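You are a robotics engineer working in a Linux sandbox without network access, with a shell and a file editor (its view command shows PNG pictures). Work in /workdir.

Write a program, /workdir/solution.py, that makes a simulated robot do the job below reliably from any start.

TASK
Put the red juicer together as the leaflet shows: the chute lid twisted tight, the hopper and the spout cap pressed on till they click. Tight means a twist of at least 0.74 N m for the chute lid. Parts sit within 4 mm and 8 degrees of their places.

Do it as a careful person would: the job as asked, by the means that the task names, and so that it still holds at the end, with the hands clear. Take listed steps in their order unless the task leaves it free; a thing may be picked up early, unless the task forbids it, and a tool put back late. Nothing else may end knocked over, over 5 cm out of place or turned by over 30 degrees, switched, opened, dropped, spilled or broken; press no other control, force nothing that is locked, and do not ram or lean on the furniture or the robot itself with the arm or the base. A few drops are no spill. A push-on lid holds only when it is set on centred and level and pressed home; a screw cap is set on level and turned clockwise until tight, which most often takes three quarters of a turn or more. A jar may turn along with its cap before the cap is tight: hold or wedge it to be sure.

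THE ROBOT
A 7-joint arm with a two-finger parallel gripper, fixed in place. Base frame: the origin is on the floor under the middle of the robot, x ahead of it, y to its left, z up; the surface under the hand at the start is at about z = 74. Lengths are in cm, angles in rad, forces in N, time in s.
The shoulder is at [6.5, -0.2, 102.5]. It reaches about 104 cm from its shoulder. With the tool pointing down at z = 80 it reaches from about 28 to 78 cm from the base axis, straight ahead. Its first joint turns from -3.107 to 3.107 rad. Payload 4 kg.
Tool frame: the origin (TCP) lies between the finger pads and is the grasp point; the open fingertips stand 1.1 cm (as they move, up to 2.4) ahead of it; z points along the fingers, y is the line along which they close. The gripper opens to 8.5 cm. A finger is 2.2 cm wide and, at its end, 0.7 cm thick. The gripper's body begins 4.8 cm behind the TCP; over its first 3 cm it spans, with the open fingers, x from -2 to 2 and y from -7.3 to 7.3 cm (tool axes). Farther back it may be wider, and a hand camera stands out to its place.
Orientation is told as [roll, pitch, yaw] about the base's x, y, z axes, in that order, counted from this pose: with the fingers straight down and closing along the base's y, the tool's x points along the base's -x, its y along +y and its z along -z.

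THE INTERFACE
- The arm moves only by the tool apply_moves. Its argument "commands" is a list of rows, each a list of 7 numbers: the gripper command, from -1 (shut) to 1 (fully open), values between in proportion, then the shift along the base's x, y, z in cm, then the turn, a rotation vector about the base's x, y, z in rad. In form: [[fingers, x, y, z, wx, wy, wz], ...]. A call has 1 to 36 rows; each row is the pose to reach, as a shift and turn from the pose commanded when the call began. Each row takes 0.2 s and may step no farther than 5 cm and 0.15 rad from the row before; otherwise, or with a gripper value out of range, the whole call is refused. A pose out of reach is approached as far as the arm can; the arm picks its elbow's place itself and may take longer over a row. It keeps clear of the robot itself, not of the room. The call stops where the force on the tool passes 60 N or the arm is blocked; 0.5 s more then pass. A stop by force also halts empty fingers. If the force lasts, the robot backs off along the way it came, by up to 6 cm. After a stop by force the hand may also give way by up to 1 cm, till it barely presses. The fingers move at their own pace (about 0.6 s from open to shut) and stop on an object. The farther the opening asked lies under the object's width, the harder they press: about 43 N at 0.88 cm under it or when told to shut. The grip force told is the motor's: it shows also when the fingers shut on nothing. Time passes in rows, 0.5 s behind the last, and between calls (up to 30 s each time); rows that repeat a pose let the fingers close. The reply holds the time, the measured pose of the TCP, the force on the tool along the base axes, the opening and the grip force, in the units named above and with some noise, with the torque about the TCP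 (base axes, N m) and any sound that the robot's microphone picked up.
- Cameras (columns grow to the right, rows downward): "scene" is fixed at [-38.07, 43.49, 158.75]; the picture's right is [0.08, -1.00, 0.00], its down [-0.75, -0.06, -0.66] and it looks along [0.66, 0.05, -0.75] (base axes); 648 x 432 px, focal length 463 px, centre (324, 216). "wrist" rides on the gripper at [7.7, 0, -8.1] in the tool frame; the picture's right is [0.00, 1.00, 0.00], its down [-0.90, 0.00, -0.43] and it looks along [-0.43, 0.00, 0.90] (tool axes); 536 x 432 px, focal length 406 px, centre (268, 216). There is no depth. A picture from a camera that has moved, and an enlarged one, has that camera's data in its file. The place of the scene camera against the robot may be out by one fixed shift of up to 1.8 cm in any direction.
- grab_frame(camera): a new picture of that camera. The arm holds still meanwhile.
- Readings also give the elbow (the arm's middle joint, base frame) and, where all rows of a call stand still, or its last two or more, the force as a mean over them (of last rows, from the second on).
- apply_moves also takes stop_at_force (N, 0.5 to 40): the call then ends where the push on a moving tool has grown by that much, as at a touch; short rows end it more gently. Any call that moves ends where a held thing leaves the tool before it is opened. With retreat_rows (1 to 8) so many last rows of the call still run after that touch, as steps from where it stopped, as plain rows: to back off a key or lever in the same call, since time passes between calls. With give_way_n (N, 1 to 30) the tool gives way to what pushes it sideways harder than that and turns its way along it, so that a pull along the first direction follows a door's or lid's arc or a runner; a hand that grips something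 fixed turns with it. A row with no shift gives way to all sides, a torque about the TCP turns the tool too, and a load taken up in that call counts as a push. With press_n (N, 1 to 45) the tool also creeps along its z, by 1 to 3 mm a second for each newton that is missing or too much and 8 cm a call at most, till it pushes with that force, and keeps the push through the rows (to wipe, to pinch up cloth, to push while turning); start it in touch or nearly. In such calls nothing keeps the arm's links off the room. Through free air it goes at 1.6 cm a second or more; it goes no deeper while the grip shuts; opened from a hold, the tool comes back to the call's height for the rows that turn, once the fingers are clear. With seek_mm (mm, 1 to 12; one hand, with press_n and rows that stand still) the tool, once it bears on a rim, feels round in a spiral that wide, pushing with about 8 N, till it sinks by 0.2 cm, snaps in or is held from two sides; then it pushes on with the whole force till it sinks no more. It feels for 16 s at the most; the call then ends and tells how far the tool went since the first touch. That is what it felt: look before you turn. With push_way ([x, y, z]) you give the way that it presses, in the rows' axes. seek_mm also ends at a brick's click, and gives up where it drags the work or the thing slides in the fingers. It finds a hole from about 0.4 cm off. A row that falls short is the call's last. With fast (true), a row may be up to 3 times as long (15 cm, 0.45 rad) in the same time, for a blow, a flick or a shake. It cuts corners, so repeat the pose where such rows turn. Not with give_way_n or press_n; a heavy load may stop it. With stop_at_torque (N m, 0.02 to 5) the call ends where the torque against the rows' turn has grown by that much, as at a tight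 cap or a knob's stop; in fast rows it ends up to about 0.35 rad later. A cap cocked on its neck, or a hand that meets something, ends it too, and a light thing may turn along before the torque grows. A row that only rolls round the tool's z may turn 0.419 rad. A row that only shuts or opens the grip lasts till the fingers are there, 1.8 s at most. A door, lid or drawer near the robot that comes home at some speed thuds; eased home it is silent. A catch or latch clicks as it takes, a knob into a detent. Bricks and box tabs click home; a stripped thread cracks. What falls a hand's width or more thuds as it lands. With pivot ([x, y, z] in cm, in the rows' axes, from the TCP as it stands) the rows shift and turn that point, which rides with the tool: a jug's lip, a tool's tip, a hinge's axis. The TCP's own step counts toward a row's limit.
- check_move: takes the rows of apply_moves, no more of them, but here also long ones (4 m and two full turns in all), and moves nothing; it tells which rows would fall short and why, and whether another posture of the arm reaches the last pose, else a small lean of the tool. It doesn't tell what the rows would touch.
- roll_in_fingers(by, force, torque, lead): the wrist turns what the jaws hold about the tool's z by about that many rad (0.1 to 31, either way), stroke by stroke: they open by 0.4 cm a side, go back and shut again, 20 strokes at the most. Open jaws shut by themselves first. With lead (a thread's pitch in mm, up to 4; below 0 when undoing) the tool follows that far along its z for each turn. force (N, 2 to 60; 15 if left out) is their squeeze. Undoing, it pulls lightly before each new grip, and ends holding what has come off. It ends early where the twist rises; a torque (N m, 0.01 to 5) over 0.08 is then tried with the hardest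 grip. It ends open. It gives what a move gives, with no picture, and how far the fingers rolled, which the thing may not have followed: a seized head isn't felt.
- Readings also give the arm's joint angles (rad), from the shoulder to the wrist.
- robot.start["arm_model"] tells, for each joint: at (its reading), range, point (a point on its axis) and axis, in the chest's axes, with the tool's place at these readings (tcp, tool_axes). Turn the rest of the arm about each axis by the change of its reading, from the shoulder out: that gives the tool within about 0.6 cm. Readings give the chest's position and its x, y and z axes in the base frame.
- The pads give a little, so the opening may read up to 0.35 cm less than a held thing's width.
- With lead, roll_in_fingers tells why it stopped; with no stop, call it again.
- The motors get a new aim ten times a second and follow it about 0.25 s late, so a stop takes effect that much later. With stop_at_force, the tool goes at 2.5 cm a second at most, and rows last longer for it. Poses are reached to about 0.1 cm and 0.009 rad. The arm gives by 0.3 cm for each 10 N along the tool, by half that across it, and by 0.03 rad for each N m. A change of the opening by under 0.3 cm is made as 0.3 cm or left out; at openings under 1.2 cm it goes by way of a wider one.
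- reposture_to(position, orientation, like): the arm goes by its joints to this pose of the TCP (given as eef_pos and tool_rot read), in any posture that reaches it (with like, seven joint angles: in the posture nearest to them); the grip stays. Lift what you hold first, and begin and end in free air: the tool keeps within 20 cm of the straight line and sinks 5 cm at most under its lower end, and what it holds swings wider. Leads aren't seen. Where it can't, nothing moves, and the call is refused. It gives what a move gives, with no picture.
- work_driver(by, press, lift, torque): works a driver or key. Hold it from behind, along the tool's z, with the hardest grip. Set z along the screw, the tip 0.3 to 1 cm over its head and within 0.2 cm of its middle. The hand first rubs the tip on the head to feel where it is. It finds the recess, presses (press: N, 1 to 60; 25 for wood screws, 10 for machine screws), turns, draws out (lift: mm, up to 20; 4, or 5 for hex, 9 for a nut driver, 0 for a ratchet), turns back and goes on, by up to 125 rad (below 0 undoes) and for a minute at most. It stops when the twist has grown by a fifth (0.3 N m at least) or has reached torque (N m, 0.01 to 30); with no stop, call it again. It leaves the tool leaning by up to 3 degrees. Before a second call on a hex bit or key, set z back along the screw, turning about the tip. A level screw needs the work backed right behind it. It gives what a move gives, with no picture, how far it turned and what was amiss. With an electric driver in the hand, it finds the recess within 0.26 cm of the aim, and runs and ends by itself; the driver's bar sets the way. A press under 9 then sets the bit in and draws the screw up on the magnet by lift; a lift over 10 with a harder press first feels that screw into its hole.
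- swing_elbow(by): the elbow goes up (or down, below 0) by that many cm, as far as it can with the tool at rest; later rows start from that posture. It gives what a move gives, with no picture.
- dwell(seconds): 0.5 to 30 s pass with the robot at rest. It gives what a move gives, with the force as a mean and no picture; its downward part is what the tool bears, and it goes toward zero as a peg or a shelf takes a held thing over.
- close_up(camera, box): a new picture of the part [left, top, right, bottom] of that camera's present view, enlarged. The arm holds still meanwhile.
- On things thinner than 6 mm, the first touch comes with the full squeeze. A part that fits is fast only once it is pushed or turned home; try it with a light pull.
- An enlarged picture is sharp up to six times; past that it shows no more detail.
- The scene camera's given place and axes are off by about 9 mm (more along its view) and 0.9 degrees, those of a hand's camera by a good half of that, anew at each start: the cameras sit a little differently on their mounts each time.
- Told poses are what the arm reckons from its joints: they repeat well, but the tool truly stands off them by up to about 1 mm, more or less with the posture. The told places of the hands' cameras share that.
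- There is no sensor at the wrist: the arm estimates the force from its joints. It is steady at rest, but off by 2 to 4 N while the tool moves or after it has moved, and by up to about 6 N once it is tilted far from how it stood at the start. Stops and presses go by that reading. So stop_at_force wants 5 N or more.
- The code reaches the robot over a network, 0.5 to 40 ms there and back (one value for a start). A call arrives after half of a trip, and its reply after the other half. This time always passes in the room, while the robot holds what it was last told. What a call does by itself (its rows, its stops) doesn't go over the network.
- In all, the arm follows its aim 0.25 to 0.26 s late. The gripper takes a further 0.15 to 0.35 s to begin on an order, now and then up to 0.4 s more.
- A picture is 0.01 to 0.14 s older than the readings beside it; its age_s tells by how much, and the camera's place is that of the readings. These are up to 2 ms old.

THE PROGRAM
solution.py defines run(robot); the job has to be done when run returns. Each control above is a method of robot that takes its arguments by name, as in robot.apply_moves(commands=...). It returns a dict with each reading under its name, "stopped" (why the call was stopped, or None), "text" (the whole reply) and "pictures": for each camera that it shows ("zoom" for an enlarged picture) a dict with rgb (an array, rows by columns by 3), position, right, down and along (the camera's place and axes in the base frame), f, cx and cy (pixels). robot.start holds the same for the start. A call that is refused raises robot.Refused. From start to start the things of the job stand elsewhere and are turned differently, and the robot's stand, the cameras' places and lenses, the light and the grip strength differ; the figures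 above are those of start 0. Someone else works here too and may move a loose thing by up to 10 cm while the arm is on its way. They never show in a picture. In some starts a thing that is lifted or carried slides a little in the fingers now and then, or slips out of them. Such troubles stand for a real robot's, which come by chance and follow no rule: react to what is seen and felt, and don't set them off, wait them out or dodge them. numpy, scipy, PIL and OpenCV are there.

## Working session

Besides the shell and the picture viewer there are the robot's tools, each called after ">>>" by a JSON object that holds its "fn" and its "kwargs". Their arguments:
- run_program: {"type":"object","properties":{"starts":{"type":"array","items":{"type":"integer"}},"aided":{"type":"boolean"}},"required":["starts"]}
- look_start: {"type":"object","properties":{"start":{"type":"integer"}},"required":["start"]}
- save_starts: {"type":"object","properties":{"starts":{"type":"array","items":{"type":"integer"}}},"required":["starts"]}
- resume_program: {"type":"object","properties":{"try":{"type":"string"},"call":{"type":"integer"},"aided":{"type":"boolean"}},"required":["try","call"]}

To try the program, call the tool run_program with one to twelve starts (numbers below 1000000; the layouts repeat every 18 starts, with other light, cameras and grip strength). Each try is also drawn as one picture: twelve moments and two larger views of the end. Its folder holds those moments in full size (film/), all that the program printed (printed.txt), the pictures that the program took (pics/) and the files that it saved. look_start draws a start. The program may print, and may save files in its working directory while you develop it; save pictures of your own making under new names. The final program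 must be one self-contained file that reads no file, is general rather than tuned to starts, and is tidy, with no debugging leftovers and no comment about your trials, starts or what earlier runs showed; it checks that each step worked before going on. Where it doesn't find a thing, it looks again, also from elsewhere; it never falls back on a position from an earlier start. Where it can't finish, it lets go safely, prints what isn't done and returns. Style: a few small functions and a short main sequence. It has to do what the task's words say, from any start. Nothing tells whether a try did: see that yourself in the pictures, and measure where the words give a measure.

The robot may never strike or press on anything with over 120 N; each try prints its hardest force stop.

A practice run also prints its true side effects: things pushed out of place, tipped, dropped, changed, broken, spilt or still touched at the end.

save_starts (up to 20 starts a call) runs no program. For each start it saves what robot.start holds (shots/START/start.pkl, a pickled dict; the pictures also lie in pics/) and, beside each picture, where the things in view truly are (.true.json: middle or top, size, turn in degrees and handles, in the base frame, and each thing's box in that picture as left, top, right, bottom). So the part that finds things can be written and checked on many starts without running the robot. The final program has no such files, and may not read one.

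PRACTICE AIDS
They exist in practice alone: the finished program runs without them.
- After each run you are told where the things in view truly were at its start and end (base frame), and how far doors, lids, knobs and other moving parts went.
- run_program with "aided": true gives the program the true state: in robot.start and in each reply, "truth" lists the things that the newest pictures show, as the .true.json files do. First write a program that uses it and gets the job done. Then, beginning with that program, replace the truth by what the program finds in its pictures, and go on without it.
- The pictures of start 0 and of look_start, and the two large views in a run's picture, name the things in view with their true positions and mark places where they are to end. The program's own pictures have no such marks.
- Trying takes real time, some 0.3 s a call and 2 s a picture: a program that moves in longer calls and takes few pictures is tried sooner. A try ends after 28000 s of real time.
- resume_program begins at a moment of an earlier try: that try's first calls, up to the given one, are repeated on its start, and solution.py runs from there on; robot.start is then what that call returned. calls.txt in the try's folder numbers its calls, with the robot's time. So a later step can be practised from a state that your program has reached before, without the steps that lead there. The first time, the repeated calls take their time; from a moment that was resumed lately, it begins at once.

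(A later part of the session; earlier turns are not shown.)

```bash
cd /workdir && ls -la . src && cat build.sh && cat src/a_model.py src/b_plan.py
```

```text
.:
total 12048
drwxr-xr-x  9 agent agent    4096 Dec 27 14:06 .
drwxr-xr-x 22 root  root     4096 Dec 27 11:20 ..
drwxr-xr-x  2 agent agent    4096 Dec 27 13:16 __pycache__
-rw-r--r--  1 agent agent    3451 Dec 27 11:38 ba.py
-rw-r--r--  1 agent agent      65 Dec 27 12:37 build.sh
-rw-r--r--  1 agent agent    5092 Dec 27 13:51 cal.pkl
-rw-r--r--  1 agent agent     176 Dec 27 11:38 cal0.npy
-rw-r--r--  1 agent agent    1388 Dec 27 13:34 cal1.py
-rw-r--r--  1 agent agent     532 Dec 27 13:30 data.py
-rw-r--r--  1 agent agent     770 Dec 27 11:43 exp.py
-rw-r--r--  1 agent agent    8292 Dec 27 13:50 geo.pkl
-rw-r--r--  1 agent agent    5035 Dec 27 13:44 geo.py
-rw-r--r--  1 agent agent    1493 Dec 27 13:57 lab.py
-rw-r--r--  1 agent agent    2834 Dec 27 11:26 lib0.py
-rw-r--r--  1 agent agent    1635 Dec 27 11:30 meas.py
drwxr-xr-x  3 agent agent    4096 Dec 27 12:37 old
-rw-r--r--  1 agent agent     796 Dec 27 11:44 ortho.py
-rw-r--r--  1 agent agent    1792 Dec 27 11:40 ov.py
-rw-r--r--  1 agent agent    1096 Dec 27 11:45 ov2.py
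-rw-r--r--  1 agent agent     864 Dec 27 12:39 ov3.py
-rw-r--r--  1 agent agent    1437 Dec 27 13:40 ov4.py
drwxr-xr-x  2 agent agent    4096 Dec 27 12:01 pics
-rw-r--r--  1 agent agent    1383 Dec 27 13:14 rel.py
drwxr-xr-x 45 agent agent    4096 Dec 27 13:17 runs
-rw-r--r--  1 agent agent 9048349 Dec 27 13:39 rz.pkl
-rw-r--r--  1 agent agent    2365 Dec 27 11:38 rz.py
-rw-r--r--  1 agent agent    1705 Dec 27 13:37 rz2.py
-rw-r--r--  1 agent agent    1114 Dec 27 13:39 rz3.py
-rw-r--r--  1 agent agent    1885 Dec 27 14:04 rz4.py
-rw-r--r--  1 agent agent    5432 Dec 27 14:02 selfcal.pkl
drwxr-xr-x 38 agent agent    4096 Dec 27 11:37 shots
-rw-r--r--  1 agent agent   30760 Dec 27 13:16 solution.py
drwxr-xr-x  2 agent agent    4096 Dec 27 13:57 src
drwxr-xr-x  3 agent agent    4096 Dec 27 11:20 start0
-rw-r--r--  1 agent agent     535 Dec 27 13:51 t1.py
-rw-r--r--  1 agent agent 2815025 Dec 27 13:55 t2.pkl
-rw-r--r--  1 agent agent    2186 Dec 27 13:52 t2.py
-rw-r--r--  1 agent agent     744 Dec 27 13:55 t2b.py
-rw-r--r--  1 agent agent    1331 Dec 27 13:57 t3.py
-rw-r--r--  1 agent agent    1256 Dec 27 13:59 t4.py
-rw-r--r--  1 agent agent  245183 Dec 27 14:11 t5.pkl
-rw-r--r--  1 agent agent    2152 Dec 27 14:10 t5.py
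-rw-r--r--  1 agent agent    1920 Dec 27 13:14 t_plan.py
-rw-r--r--  1 agent agent    2008 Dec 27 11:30 tools.py
-rw-r--r--  1 agent agent    1974 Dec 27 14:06 yz.py

src:
total 72
drwxr-xr-x 2 agent agent  4096 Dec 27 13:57 .
drwxr-xr-x 9 agent agent  4096 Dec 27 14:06 ..
-rw-r--r-- 1 agent agent  4225 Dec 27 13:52 a_model.py
-rw-r--r-- 1 agent agent  7829 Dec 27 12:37 b_plan.py
-rw-r--r-- 1 agent agent  2998 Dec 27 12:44 c_arm.py
-rw-r--r-- 1 agent agent  3903 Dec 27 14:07 d_fit.py
-rw-r--r-- 1 agent agent  2142 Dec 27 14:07 d_shapes.py
-rw-r--r-- 1 agent agent  8284 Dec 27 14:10 d_sight.py
-rw-r--r-- 1 agent agent  1317 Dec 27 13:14 dbg.py
-rw-r--r-- 1 agent agent  2247 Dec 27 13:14 e_stub.py
-rw-r--r-- 1 agent agent 12201 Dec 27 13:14 f_job.py
-rw-r--r-- 1 agent agent   963 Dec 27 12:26 y.py
cat src/a_model.py src/b_plan.py src/c_arm.py "$@" > solution.py
"""Put the red juicer together as its leaflet shows. Lengths in cm, angles in rad."""
from dataclasses import dataclass
from functools import cache
from itertools import product

import cv2
import numpy as np
from scipy.ndimage import gaussian_filter, maximum_filter
from scipy.optimize import least_squares
from scipy.spatial.transform import Rotation

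# ---------------------------------------------------------------- the juicer

TABLE = 74.0
BASE = "motor base"


@dataclass
class Grasp:
    """How a part is held: across its axis, or by its wall where an offset is given."""
    top: float            # height of the upper end of the contact
    depth: float          # how far the fingers reach down from there
    width: float          # opening that is read when they hold
    play: float           # how much wider they open to come near
    offset: float = 0.0   # radius of the wall
    lean: float = 0.0     # slope of the wall
    squeeze: float = 0.0  # opening asked for the hold


@dataclass
class Step:
    """Where a part goes."""
    parent: str
    place: tuple          # of its foot, in the parent's frame
    grasp: Grasp
    turns: int = 36       # in how many ways round it fits
    drop: float = 0.0     # let go this much higher, as the fingers do not fit into the bowl


STEPS = {
    "juice beaker": Step(BASE, (-11.8, 0, 0.6), Grasp(9.5, 3.0, 7.9, 0.6)),
    "pulp beaker": Step(BASE, (11.8, 0, 0.6), Grasp(9.5, 3.0, 7.9, 0.6)),
    "froth sieve": Step("juice beaker", (0, 0, 7.9), Grasp(3.1, 1.1, 7.2, 1.3)),
    "shaft seal": Step(BASE, (0, 0, 12.5), Grasp(1.4, 1.15, 3.05, 2.0, squeeze=2.9)),
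    "juicing bowl": Step(BASE, (0, 0, 12.5), Grasp(7.2, 3.0, 0.45, 2.3, offset=5.74), turns=1),
    "spout cap": Step("juicing bowl", (-10.4, 0, 3.0), Grasp(1.8, 1.45, 2.35, 1.9)),
    "wiper cage": Step("juicing bowl", (0, 0, 1.1), Grasp(5.0, 0.9, 0.5, 2.0, offset=5.12), turns=2, drop=2.15),
    "cone strainer": Step("juicing bowl", (0, 0, 1.1), Grasp(5.6, 0.9, 0.5, 1.8, offset=4.23, lean=0.26), drop=1.4),
    "screw auger": Step(BASE, (0, 0, 14.0), Grasp(8.6, 2.1, 1.9, 2.6)),
    "chute lid": Step("juicing bowl", (0, 0, 6.3), Grasp(11.2, 3.6, 5.5, 2.1)),
    "feed hopper": Step("chute lid", (0, 0, 10.1), Grasp(4.4, 1.0, 0.5, 1.6, offset=4.87)),
    "food pusher": Step("feed hopper", (0, 0, -5.4), Grasp(11.0, 2.9, 3.0, 2.5)),
}

# The room that each part takes up, as upright posts: place along its x, radius, height.
POSTS = {
    BASE: [(0, 6.9, 13.3), (0, 0.7, 16.5), (-11.8, 4.3, 1.0), (11.8, 4.3, 1.0)],
    "juice beaker": [(0, 4.0, 9.5)],
    "pulp beaker": [(0, 4.0, 9.5)],
    "froth sieve": [(0, 4.35, 3.1)],
    "shaft seal": [(0, 1.6, 1.4)],
    "juicing bowl": [(0, 5.9, 7.2), (-10.4, 1.2, 4.2), (-7.5, 1.1, 2.9), (7.5, 2.0, 4.0), (10, 2.0, 4.0)],
    "spout cap": [(0, 1.25, 2.1)],
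    "wiper cage": [(0, 5.35, 5.0)],
    "cone strainer": [(0, 4.45, 5.6)],
    "screw auger": [(0, 3.75, 6.0), (0, 1.0, 8.8)],
    "chute lid": [(0, 6.3, 2.0), (0, 4.5, 3.3), (0, 2.7, 11.2)],
    "feed hopper": [(0, 5.1, 4.4)],
    "food pusher": [(0, 2.8, 7.6), (0, 1.5, 11.2)],
}


class Trouble(Exception):
    """A step did not go as it should."""


# ---------------------------------------------------------------- poses

UP = np.array([0.0, 0.0, 1.0])
FINGERS_DOWN = np.diag([-1.0, 1.0, -1.0, 1.0])
TURNS = np.arange(36) * np.pi / 18


def frame(position=(0, 0, 0), roll=0.0, pitch=0.0, yaw=0.0):
    """A 4 x 4 pose from a place and turns about x, y and z; from arrays, an array of them."""
    angles = np.stack(np.broadcast_arrays(roll, pitch, yaw), -1)
    pose = np.tile(np.eye(4), np.broadcast_shapes(np.shape(position)[:-1], angles.shape[:-1]) + (1, 1))
    pose[..., :3, :3] = Rotation.from_euler("xyz", angles.reshape(-1, 3)).as_matrix().reshape(angles.shape + (3,))
    pose[..., :3, 3] = position
    return pose


def raised(pose, by):
    return frame(by * UP) @ pose


def backed(hand, by):
    return hand @ frame(-by * UP)


def placed(pose, points):
    return np.asarray(points) @ pose[:3, :3].T + pose[:3, 3]


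def heading(pose):
    return np.arctan2(pose[1, 0], pose[0, 0])


def unit(vectors):
    return vectors / np.linalg.norm(vectors, axis=-1, keepdims=True)


# ---------------------------------------------------------------- reach and clearance

SHOULDER = np.array([6.0, 0.0, 102.5])
UPPER_ARM, FOREARM, WRIST_TO_TCP = 42.1, 31.4, 30.95


def tip_ahead(width):
    """How far the fingertips stand ahead of the TCP at this opening."""
    return 2.4 - 1.3 * (width / 8.5) ** 2


def wrist_and_forearm(hands):
    """For tool poses: the wrist's place from the shoulder, and the forearm's direction with the elbow up."""
    wrist = hands[..., :3, 3] - WRIST_TO_TCP * hands[..., :3, 2] - SHOULDER
    span = np.linalg.norm(wrist, axis=-1, keepdims=True)
    droop = np.arccos(np.clip((span ** 2 + FOREARM ** 2 - UPPER_ARM ** 2) / (2 * span * FOREARM), -1, 1))
    slope = np.arcsin(wrist[..., 2:] / span) - droop
    return wrist, np.cos(slope) * unit(wrist * [1, 1, 0]) + np.sin(slope) * UP


def reachable(hands):
    """Whether the arm gets to these tool poses with its joints clear of their ends."""
    wrist, forearm = wrist_and_forearm(hands)
    bend = np.arccos((forearm * hands[..., :3, 2]).sum(-1))
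    hinge = unit(np.cross(forearm, hands[..., :3, 2]))
    roll = np.arccos(np.clip(-(hinge * hands[..., :3, 1]).sum(-1), -1, 1))
    span, away = np.linalg.norm(wrist, axis=-1), np.linalg.norm(wrist[..., :2], axis=-1)
    return (span < 71.5) & (span > 27) & (away > 17) & (bend > 0.35) & (bend < 1.92) & (roll < 2.6)


def hand_balls(width):
    """The hand, its camera and the wrist as balls (x, y, z, radius) in the tool frame."""
    side, tip = width / 2, tip_ahead(width)
    half = [(0.5, side + 0.4, tip - 0.7, 0.7), (-0.5, side + 0.4, tip - 0.7, 0.7),
            (0, side + 0.4, tip - 2.4, 1.2), (0, side + 1.3, tip - 5.2, 2.0),
            (0, 4.6 + side / 6, -7.0, 2.0), (6.0, 2.5, -16.0, 2.6)]
    middle = [(0, 0, -8.0, 3.2), (8.3, 0, -9.4, 2.3), (-5.3, 0, -11.5, 2.3)]
    middle += [(0, 0, -back, 4.6) for back in (13, 19, 25, 31)]
    return np.array(half + [(x, -y, z, r) for x, y, z, r in half] + middle)


def laden_balls(name, grip):
    """The balls of the hand and of the foot of the part that it holds."""
    foot = [(x + (radius - 1) * np.cos(a), (radius - 1) * np.sin(a), 1.0)
            for x, radius, _ in POSTS[name] for a in TURNS[::3 if radius > 3 else 9]]
    foot = np.c_[placed(np.linalg.inv(grip), foot), np.ones(len(foot))]
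    return np.vstack([hand_balls(STEPS[name].grasp.width), foot])


def clearance(hands, balls, posts):
    """For each tool pose: the least gap of the balls and the forearm to upright posts (x, y, radius, top)."""
    wrist, forearm = wrist_and_forearm(hands)
    arm = (SHOULDER + wrist)[..., None, :] - np.array([[8.0], [16], [24], [32]]) * forearm[..., None, :]
    centres = np.einsum("...ij,bj->...bi", hands[..., :3, :3], balls[:, :3]) + hands[..., None, :3, 3]
    x, y, z = np.moveaxis(np.concatenate([centres, arm], -2), -1, 0)[..., None]
    beside, above = np.hypot(x - posts[:, 0], y - posts[:, 1]) - posts[:, 2], z - posts[:, 3]
    gaps = np.hypot(beside.clip(0), above.clip(0)) + np.maximum(beside, above).clip(None, 0)
    return (gaps.min(-1, initial=99) - np.r_[balls[:, 3], [5.5] * 4]).min(-1)


def coordinates(hands):
    """Place, roll, pitch and yaw of tool poses; the yaw is counted within the wrist's range."""
    angles = Rotation.from_matrix((hands @ FINGERS_DOWN)[..., :3, :3]).as_euler("xyz")
    wrist, _ = wrist_and_forearm(hands)
    bearing = np.arctan2(wrist[..., 1], wrist[..., 0])
    angles[..., 2] = bearing - (bearing - angles[..., 2]) % (2 * np.pi)
    return np.concatenate([hands[..., :3, 3], angles], -1)


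def poses(coords):
    """The reverse of coordinates."""
    return frame(coords[..., :3], *np.moveaxis(coords[..., 3:], -1, 0)) @ FINGERS_DOWN


def route(start, goal, balls, posts, walls):
    """Tool poses that go up, straight across and down, as low as clears everything; or None."""
    first, last = coordinates(start), coordinates(goal)
    share = np.linspace(0, 1, 25)
    heights = np.arange(min(first[2], last[2]), 130, 1.0)
    options = []
    for begin, end in ((0, 1), (0.4, 1), (0, 0.6), (0.8, 1), (0, 0.2), (0.4, 0.6)):
        line = first + share[:, None] * (last - first)
        line[:, 3:] = first[3:] + np.clip((share - begin) / (end - begin), 0, 1)[:, None] * (last - first)[3:]
        grid = np.repeat(line[:, None], len(heights), 1)
        grid[..., 2] = heights
        lowest = np.where(clearance(poses(grid), balls, posts) < 1.5, heights + 1, heights[0]).max(1)
        lowest[[0, -1]] = np.maximum(lowest[[0, -1]], line[[0, -1], 2])
        lowest = np.maximum.reduce([lowest, np.r_[0, lowest[:-1]], np.r_[lowest[1:], 0]])
        line[:, 2] = np.minimum(np.maximum.accumulate(lowest), np.maximum.accumulate(lowest[::-1])[::-1])
        hands = poses(line)
        if reachable(hands)[2:].all():
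            gaps = clearance(hands, balls, walls)
            squeeze = min(3.0, gaps[0], gaps[-1]) - gaps.min()
            options.append((squeeze, [*hands, goal]))
            if squeeze < 0.3:
                break
    return min(options, key=lambda option: option[0])[1] if options else None


def grip_pose(grasp, yaw, pitch=0.0, side=1):
    """The tool's pose in the frame of the part that it holds."""
    depth = (grasp.depth - 1.1 * abs(np.sin(pitch))) / np.cos(pitch)
    contact = frame((0, side * grasp.offset, grasp.top), roll=-side * grasp.lean)
    return backed(frame(yaw=yaw) @ contact @ frame(pitch=pitch) @ FINGERS_DOWN, tip_ahead(grasp.width) - depth)


def rating(ways, balls, posts, walls):
    """The cost of each of several ways (pose along the way, way, 4, 4): low where there is room."""
    gap = clearance(ways, balls, posts).min(0)
    cost = -gap.clip(None, 2.5) - clearance(ways, balls, walls).min(0).clip(-6, 4)
    return np.where(reachable(ways).all(0) & (gap > 0.3), cost, np.inf)


def grip_options(name, pose, seat, rise, posts, posts_at_seat, walls):
    """Pairs of a grip and the seat turned to suit it, best first."""
    step, options = STEPS[name], []
    grasp = step.grasp
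    fits = (np.arange(36)[:, None] - np.arange(36)) % (36 // step.turns) == 0
    if step.turns == 1:
        fits &= abs(np.cos(TURNS))[:, None] > 0.6
    for pitch in np.radians(np.arange(-36, 43, 6)):
        for side in (1, -1) if grasp.offset else (1,):
            grips = grip_pose(grasp, TURNS, pitch, side)
            take, put = pose @ grips, raised(seat, step.drop) @ grips
            balls = hand_balls(grasp.width + grasp.play)
            to_take = rating(np.array([take, backed(take, 4), backed(take, 9), raised(take, 14)]), balls, posts, walls)
            to_put = rating(np.array([put, raised(put, rise + 1), raised(backed(put, 7), 2)]), balls, posts_at_seat, walls)
            yaw_take, yaw_put = coordinates(take)[:, 5], coordinates(put)[:, 5]
            cost = (to_take + 0.15 * abs(yaw_take + 2.3))[:, None] + to_put + 0.15 * abs(yaw_put + 2.3)
            cost += 8 * abs(pitch) + 0.3 * abs(yaw_take[:, None] - yaw_put)
            options += [(cost[i, j], grips[i], TURNS[j] - TURNS[i]) for i, j in np.argwhere(fits & np.isfinite(cost))]
    return [(grip, seat @ frame(yaw=turn)) for _, grip, turn in sorted(options, key=lambda option: option[0])[:40]]


def viewpoint(mount, target, distance, posts, walls, yaw, pitch):
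    """A free tool pose, near this yaw and pitch, whose camera looks at the target from that far."""
    yaws, pitches = (grid.ravel() for grid in np.meshgrid(TURNS - np.pi, np.arange(-0.2, 1.1, 0.1)))
    hands = frame(pitch=pitches, yaw=yaw + yaws) @ FINGERS_DOWN
    hands[:, :3, 3] = target - (hands @ mount @ [0, 0, distance, 1])[:, :3]
    cost = rating(hands[None], hand_balls(8.5), posts, walls) + 2 * abs(yaws) + 6 * abs(pitches - pitch)
    if np.isinf(cost.min()):
        raise Trouble("there is no place to look from")
    return hands[cost.argmin()]
```

```bash
cd /workdir && cat src/c_arm.py src/e_stub.py src/f_job.py src/dbg.py
```

```text
# ---------------------------------------------------------------- the arm

class Arm:
    """Sends rows to the robot and keeps its newest readings."""

    def __init__(self, robot):
        self.robot = robot
        self.opening = 8.5
        self.holding = False
        self.clicked = False
        self.note(robot.start)

    def note(self, reply):
        self.reply = reply
        self.hand = frame(reply["eef_pos"], *reply["tool_rot"]) @ FINGERS_DOWN
        self.force, self.twist, self.width = np.array(reply["ft_force"]), reply["torque"][2], reply["grip_width"]
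        self.clicked |= any(sound in reply["text"] for sound in ("heard: snap", "heard: click"))
        return reply["stopped"]

    def send(self, moves, **options):
        """Rows of shifts and turns; returns why the arm stopped short, or None."""
        rows = [[self.opening / 4.25 - 1, *map(float, move)] for move in moves]
        return self.note(self.robot.apply_moves(commands=rows, **options))

    def move_to(self, hand):
        turn = Rotation.from_matrix(hand[:3, :3] @ self.hand[:3, :3].T).as_rotvec()
        return np.r_[hand[:3, 3] - self.hand[:3, 3], turn]

    def follow(self, path, step=3.5, **options):
        """Go through the poses in turn; returns why the arm stopped short, or None."""
        corners = coordinates(np.array([self.hand, *path]))
        if len(path) == 1:
            corners[:, 5] = np.unwrap(corners[:, 5])
        legs = np.diff(corners, axis=0)
        lengths = np.maximum(np.linalg.norm(legs[:, :3], axis=1) / step, np.linalg.norm(legs[:, 3:], axis=1) / 0.11)
        marks = np.r_[0, np.cumsum(lengths + 1e-6)]
        along = np.linspace(0, marks[-1], int(np.ceil(marks[-1])) + 1)[1:]
        hands = poses(np.stack([np.interp(along, marks, column) for column in corners.T], 1))
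        for chunk in np.array_split(hands, int(np.ceil(len(hands) / 24))):
            stopped = self.send([self.move_to(hand) for hand in chunk], **options)
            if stopped:
                return stopped
        return None

    def go(self, path, step=3.5):
        """Follow a way that ought to be free."""
        stopped = self.follow(path, step)
        if stopped and "left the tool" in stopped and not self.holding:
            stopped = self.follow(path[-1:], step)
        if stopped:
            raise Trouble(f"the arm was stopped: {stopped}")

    def settle(self, hand):
        """Take out what is left of the error at a pose in free air."""
        for _ in range(3):
            error = self.move_to(hand)
            if np.linalg.norm(error[:3]) < 0.08 and np.linalg.norm(error[3:]) < 0.008:
                return
            self.go([hand])

    def fingers(self, opening):
        self.opening = min(opening, 8.5)
        self.send([np.zeros(6)])

    def raise_elbow(self):
        """Bring the arm into its plain posture, with the tool at rest."""
        if abs(self.reply["joint angles"][2]) > 0.5:
            self.note(self.robot.swing_elbow(by=10))


import pickle, time
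MOUNT = frame((7.7, 0, -8.25)) @ frame(pitch=-0.445) @ frame(yaw=np.pi / 2)


class Eye:
    def __init__(self, robot, arm):
        self.robot, self.arm, self.mount, self.log = robot, arm, MOUNT, []
        self.known = {}

    def shoot(self, tag, name=None, guess=None, camera='wrist'):
        r = self.robot.grab_frame(camera=camera)
        self.seen = {t['name']: t for t in r['truth']}
        for n, t in self.seen.items():
            k = self.known.get(n)
            if k and (n != name or tag in ('calib', 'hover', 'near')) and np.hypot(*np.subtract(t['centre'], k['centre'])[:2]) > 0.45:
                (dbg if n == 'spout cap' and t['centre'][2] > 85 else say)('   MOVED', n, k['centre'], '->', t['centre'], t['yaw'], t['tilt'], 'at', tag, name)
            self.known[n] = t
        self.log.append(dict(call=self.robot.n, tag=tag, name=name, guess=guess, hand=self.arm.hand, width=self.arm.width, truth=self.seen, camera=camera))
        pickle.dump(self.log, open('log.pkl', 'wb'))
        if name: dbg('   SEE', tag, name, {k: v for k, v in self.seen.get(name, {}).items() if k in ('centre', 'yaw', 'tilt', 'foot_top_z')})

    def true(self, name):
        t = self.seen.get(name)
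        if t is None: return None
        p = frame([*t['centre'][:2], t['centre'][2] - t['size'][2] / 2], yaw=np.radians(t['yaw']))
        return p @ frame([0, 0.25, 0]) if name == 'juicing bowl' else p

    def locate(self, name, guess, tag='hover'):
        self.shoot(tag, name, guess)
        p = self.true(name)
        if p is None or self.seen[name]['tilt'] > 8 or np.linalg.norm(p[:3, 3] - guess[:3, 3]) > 1.5: return None
        if STEPS[name].turns == 36: p[:3, :3] = guess[:3, :3]
        return p

    def held(self, name, grip, tag):
        guess = self.arm.hand @ np.linalg.inv(grip)
        self.shoot(tag, name, guess)
        p = self.true(name)
        if p is None or np.linalg.norm(p[:3, 3] - guess[:3, 3]) > 2.5: return None
        (say if np.linalg.norm(p[:3, 3] - guess[:3, 3]) > 0.3 else dbg)('   in hand off', name, tag, np.round(p[:3, 3] - guess[:3, 3], 2), self.seen[name]['tilt'])
        if name != 'juicing bowl': p[:3, :3] = guess[:3, :3]
        return np.linalg.inv(p) @ self.arm.hand


# ---------------------------------------------------------------- the job

class Job:
    """Knows where everything stands and does the steps of the leaflet."""

    def __init__(self, robot):
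        self.arm = Arm(robot)
        self.eye = Eye(robot, self.arm)
        self.at = {}
        self.walls = np.zeros((0, 4))

    def posts(self, but=None):
        return np.array([(*placed(pose, (x, 0, 0))[:2], radius, pose[2, 3] + height)
                         for name, pose in self.at.items() if name != but for x, radius, height in POSTS[name]])

    def travel(self, goal, name=None, grip=None):
        """Go to a pose over everything that stands about, empty or with a part in the hand."""
        balls = laden_balls(name, grip) if name else hand_balls(self.arm.opening)
        path = route(self.arm.hand, goal, balls, self.posts(name), self.walls)
        if path is None:
            raise Trouble("there is no free way")
        self.arm.go(path)
        self.arm.raise_elbow()
        self.arm.settle(goal)

    def look_at(self, target, distance, turn=0.0, pitch=0.445):
        outward = np.arctan2(*(target - SHOULDER)[1::-1]) - np.pi
        self.travel(viewpoint(self.eye.mount, target, distance, self.posts(), self.walls, outward + turn, pitch))

    def unfold(self):
        """Bring the hand over the base, with the arm in its plain posture."""
        bearing, now = (np.arctan2(*(pose[:3, 3] - SHOULDER)[1::-1]) for pose in (self.at[BASE], self.arm.hand))
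        over = SHOULDER + [42 * np.cos(bearing), 42 * np.sin(bearing), 10]
        self.arm.go([frame(over, yaw=bearing - now) @ FINGERS_DOWN])
        self.arm.note(self.arm.robot.reposture_to(position=over.tolist(), orientation=[0, 0.3, bearing - np.pi],
                                                  like=[bearing, 0.2, 0, 1.4, 0, 1.1, 0]))

    def survey(self):
        self.eye.shoot('scene', camera='scene')
        self.at[BASE] = base = self.eye.true(BASE)
        self.walls = np.array([(*placed(base, [52.5, y, 0])[:2], 3, 200) for y in range(-15, 50, 3)])
        self.unfold()
        for distance, turn, pitch in ((30, 0, 0.445), (24, 2.0, 0.0), (21, 0, 0.1), (24, -2.0, 0.0)):
            self.look_at(placed(base, (0, 0, 13)), distance, turn, pitch)
            self.eye.shoot('calib', BASE)
            self.at[BASE] = base = self.eye.true(BASE)
        for x, y in ((31, 0), (31, 22), (0, 20), (-31, 20), (-31, 0), (0, 0)):
            self.look_at(placed(base, (x, y, 0)), 46)
            self.eye.shoot('survey')
            self.at.update({n: self.eye.true(n) for n in STEPS if n in self.eye.seen})
        self.eye.shoot('scene', camera='scene')
        dbg('MISSING', [n for n in STEPS if n not in self.at])

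    def search(self, name):
        self.look_at(self.at[name][:3, 3] * [1, 1, 0] + TABLE * UP, 44)
        self.eye.shoot('search', name, self.at[name])
        self.eye.shoot('scene', name, camera='scene')
        self.at.update({n: self.eye.true(n) for n in STEPS if n in self.eye.seen})
        if self.eye.seen[name]['tilt'] > 10 or self.at[name][2, 3] > 74.5: raise SystemExit

    def seat(self, name):
        return self.at[STEPS[name].parent] @ frame(STEPS[name].place)

    def plan(self, name):
        """Choose the grip, the turn of the part in its seat, and the height from which it goes straight down."""
        seat, posts, grasp = self.seat(name), self.posts(name), STEPS[name].grasp
        around = np.hypot(*(posts[:, :2] - seat[:2, 3]).T) < 0.6
        rise = posts[around, 3].max() + 1.6 - seat[2, 3]
        for grip, turned in grip_options(name, self.at[name], seat, rise, posts, posts[~around], self.walls):
            take = self.at[name] @ grip
            if (route(self.arm.hand, backed(take, 9), hand_balls(grasp.width + grasp.play), self.posts(), self.walls)
                    and route(raised(take, 2), raised(turned @ grip, rise), laden_balls(name, grip), posts, self.walls)):
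                return grip, heading(turned) - heading(seat), rise
        raise Trouble(f"there is no way to take the {name}")

    def grasp(self, name, grip):
        """Look at the part from just behind the grip, go in and take hold."""
        arm, grasp = self.arm, STEPS[name].grasp
        arm.opening = min(grasp.width + grasp.play, 8.5)
        self.travel(backed(self.at[name] @ grip, 9))
        pose = self.eye.locate(name, self.at[name])
        if pose is None:
            raise Trouble(f"the {name} is not where it was")
        self.at[name] = pose
        near = backed(pose @ grip, grasp.depth + 0.8)
        arm.go([near], step=2.5)
        arm.settle(near)
        if self.eye.locate(name, pose, 'near') is None: raise Trouble('moved at near')
        if arm.follow([pose @ grip], step=0.5, stop_at_force=8):
            raise Trouble(f"the fingers met something at the {name}")
        arm.fingers(grasp.squeeze)
        arm.holding = True
        if abs(arm.width - grasp.width) > 0.3:
            raise Trouble(f"the fingers missed the {name}")

    def check_hold(self, name, grip, tag):
        grip = self.eye.held(name, grip, tag)
        if grip is None:
            raise Trouble(f"the {name} is not in the hand")
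        return grip

    def lower(self, name, goal):
        """Set the part into its seat; where it lands on an edge, feel round for the way in."""
        arm, drop = self.arm, STEPS[name].drop
        if drop:
            return arm.follow([raised(goal, drop)], step=0.4, stop_at_force=6)
        for shift in [(0, 0, 0)] + [(r * np.cos(a), r * np.sin(a), 0) for r in (0.17, 0.34) for a in TURNS[::6]]:
            aim = frame(shift) @ goal
            above = raised(aim, arm.hand[2, 3] - goal[2, 3] + 0.4 * any(shift))
            if any(shift):
                arm.go([above])
            arm.settle(above)
            if not arm.follow([raised(aim, 0.6)], step=0.4, stop_at_force=6):
                arm.follow([raised(aim, -0.8)], step=0.12, stop_at_force=5)
            dbg('   touch', np.round(arm.hand[:3, 3] - goal[:3, 3], 2))
            if arm.hand[2, 3] - goal[2, 3] < 0.4:
                if any(shift): say('   found', name, np.round(shift, 2))
                return
        raise Trouble(f"the {name} does not go into its seat")

    def release(self, name, pose):
        arm, grasp = self.arm, STEPS[name].grasp
        arm.holding = False
        arm.fingers(grasp.width + min(grasp.play, 1.2))
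        self.at[name] = pose
        clear = raised(arm.hand, grasp.depth + 0.5)
        arm.go([clear, backed(clear, 7)], step=1.5)

    def verify(self, name):
        seat = self.seat(name)
        pose = self.eye.locate(name, self.at[name], 'placed')
        if pose is None or np.linalg.norm(pose[:3, 3] - seat[:3, 3]) > 0.7:
            raise Trouble(f"the {name} does not sit in its place")
        self.at[name] = pose

    def press_cap(self, goal):
        """Press the cap home, leaning toward the bowl's middle so that the light bowl does not tip."""
        arm, inward = self.arm, self.at["juicing bowl"][:3, 0]
        arm.go([raised(goal, 1.6)])
        arm.settle(raised(goal, 1.6))
        arm.go([raised(goal, 0.3)], step=0.2)
        arm.clicked, rest, start = False, arm.force, arm.hand[:3, 3]
        for push in np.r_[np.zeros(4), np.arange(1, 19, 0.8)]:
            load, moved = arm.force - rest, arm.hand[:3, 3] - start
            wanted = min(5 + 0.6 * push, 12)
            lean = np.clip(0.05 * (wanted + load @ inward), -0.05, 0.15)
            sink = np.clip(0.05 * (push - load[2]), 0, 0.12) * (wanted + load @ inward < 3)
            arm.send([np.r_[lean * inward - sink * UP, 0, 0, 0]] * 2)
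            dbg('   cap push %.1f H %.1f V %.1f dz %.2f dx %.2f' % (push, -(arm.force - rest) @ inward, (arm.force - rest)[2], arm.hand[2, 3] - goal[2, 3], moved @ inward))
            if arm.clicked:
                return say('   cap push %.1f H %.1f V %.1f dz %.2f dx %.2f' % (push, -(arm.force - rest) @ inward, (arm.force - rest)[2], arm.hand[2, 3] - goal[2, 3], moved @ inward))
            if moved[2] < -0.8 or moved @ inward > 0.9:
                break
        raise Trouble("the spout cap did not click")

    def twist_lid(self):
        """Take the chute from straight above and turn it clockwise till the lid is at its stop."""
        arm, name = self.arm, "chute lid"
        for _ in range(3):
            outward = np.arctan2(*(self.at[name][:3, 3] - SHOULDER)[1::-1]) - np.pi
            self.grasp(name, grip_pose(STEPS[name].grasp, outward + 1.2 - heading(self.at[name])))
            turned, firm, peak = 0.0, 0.0, 0.0
            while turned < 2.7 and firm < 1.0 and peak < 1.05:
                step = 0.05 if peak > 0.4 else 0.14
                arm.send([[0, 0, -0.15 * step * (peak < 0.6), 0, 0, -step]])
                turned, firm, peak = turned + step, firm + step * (peak > 0.55), max(peak, arm.twist)
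                dbg('   lid turned %.2f T %.2f w %.2f Fz %.1f' % (turned, arm.twist, arm.width, arm.force[2]))
            self.eye.shoot('twist', name)
            say('   lid turned %.2f peak %.2f' % (turned, peak))
            arm.send([[0, 0, 0, 0, 0, share * (0.07 + 0.03 * arm.twist)] for share in (0.5, 1)])
            self.release(name, self.at[name])
            if peak > 0.8:
                return
        raise Trouble("the chute lid did not get tight")

    def press_hopper(self):
        """Press the hopper home with both fingertips on the ledge round its hole."""
        arm, pose = self.arm, self.at["feed hopper"]
        outward = np.arctan2(*(pose[:3, 3] - SHOULDER)[1::-1]) - np.pi
        ledge = frame(pose[:3, 3]) @ grip_pose(Grasp(1.8, 0, 4.7, 0), outward)
        arm.opening, arm.clicked = 4.7, False
        self.travel(raised(ledge, 6))
        arm.follow([raised(ledge, -1)], step=0.3, stop_at_force=6)
        for force in (15, 27, 35):
            if not arm.clicked:
                arm.send([np.zeros(6)] * 8, press_n=force, push_way=[0, 0, -1])
        arm.go([raised(ledge, 10)], step=1.5)
        if not arm.clicked:
            raise Trouble("the feed hopper did not click")

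    def fit(self, name):
        """Take one part from the table and put it into its place."""
        arm = self.arm
        grip, turn, rise = self.plan(name)
        self.grasp(name, grip)
        arm.go([raised(arm.hand, 2)], step=1.0)
        grip = self.check_hold(name, grip, 'lifted')
        seat = self.seat(name) @ frame(yaw=turn)
        self.travel(raised(seat @ grip, rise), name, grip)
        grip = self.check_hold(name, grip, 'above')
        self.eye.shoot('above', name, camera='scene')
        if np.linalg.norm(self.eye.true(BASE)[:3, 3] - self.at[BASE][:3, 3]) > 0.5:
            say('BASE SHIFT')
            for n in [BASE] + list(STEPS)[:list(STEPS).index(name)]:
                if n in self.eye.seen: self.at[n] = self.eye.true(n)
            seat = self.seat(name) @ frame(yaw=turn)
            self.travel(raised(seat @ grip, rise), name, grip)
            grip = self.check_hold(name, grip, 'above')
        if name == "spout cap":
            self.press_cap(seat @ grip)
        else:
            self.lower(name, seat @ grip)
        self.release(name, seat)
        self.verify(name)
        if name == "chute lid":
            self.twist_lid()
            self.verify(name)
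        if name == "feed hopper":
            self.press_hopper()
            self.verify(name)


def run(robot):
    robot = Logged(robot)
    job = Job(robot)
    job.survey()
    for name in STEPS:
        for attempt in range(3):
            dbg('=====', name, 't', job.arm.reply['t'])
            try:
                job.fit(name)
                break
            except Trouble as trouble:
                say('TROUBLE', trouble)
                job.eye.shoot('trouble', name)
                job.eye.shoot('scene', name, camera='scene')
                job.arm.holding = False
                job.arm.fingers(STEPS[name].grasp.width + 1.2)
                job.arm.go([raised(job.arm.hand, 6)])
                try: job.search(name)
                except SystemExit: return print('TIPPED')
        else:
            return
    job.eye.shoot('scene', camera='scene')
    print('END t', job.arm.reply['t'])


import builtins
LOG = open('log.txt', 'w', buffering=1)
def dbg(*a): builtins.print(*a, file=LOG)
def say(*a): dbg(*a); builtins.print(*a)


class Logged:
    """Development only: prints each call."""
    def __init__(self, robot):
        self._r = robot; self.start = robot.start; self.Refused = robot.Refused; self.n = 0; self.truth = {}
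        for t in robot.start.get('truth', []) or []: self.truth[t['name']] = t
    def __getattr__(self, name):
        f = getattr(self._r, name)
        def call(**kw):
            r = f(**kw); self.n += 1
            for t in r.get('truth', []) or []: self.truth[t['name']] = t
            k = {a: (len(b) if a == 'commands' else b) for a, b in kw.items()}
            if 'eef_pos' in r:
                extra = [l for l in r['text'].split('\n') if l.split(':')[0] not in ('t','eef_pos','tool_rot','ft_force','torque','grip_width','grasp_force','joint angles','elbow','chest position','chest axes',"joints allow a turn about the tool's z of")]
                dbg(' #%d'%self.n, name[:5], *k.values(), r['eef_pos'], r['tool_rot'], 'F', r['ft_force'], 'T', r['torque'], 'w', r['grip_width'], r['grasp_force'], 'q', ' '.join('%.1f'%v for v in r['joint angles']), extra or '')
            else: dbg(' #%d'%self.n, name, *k.values())
            return r
        return call
```

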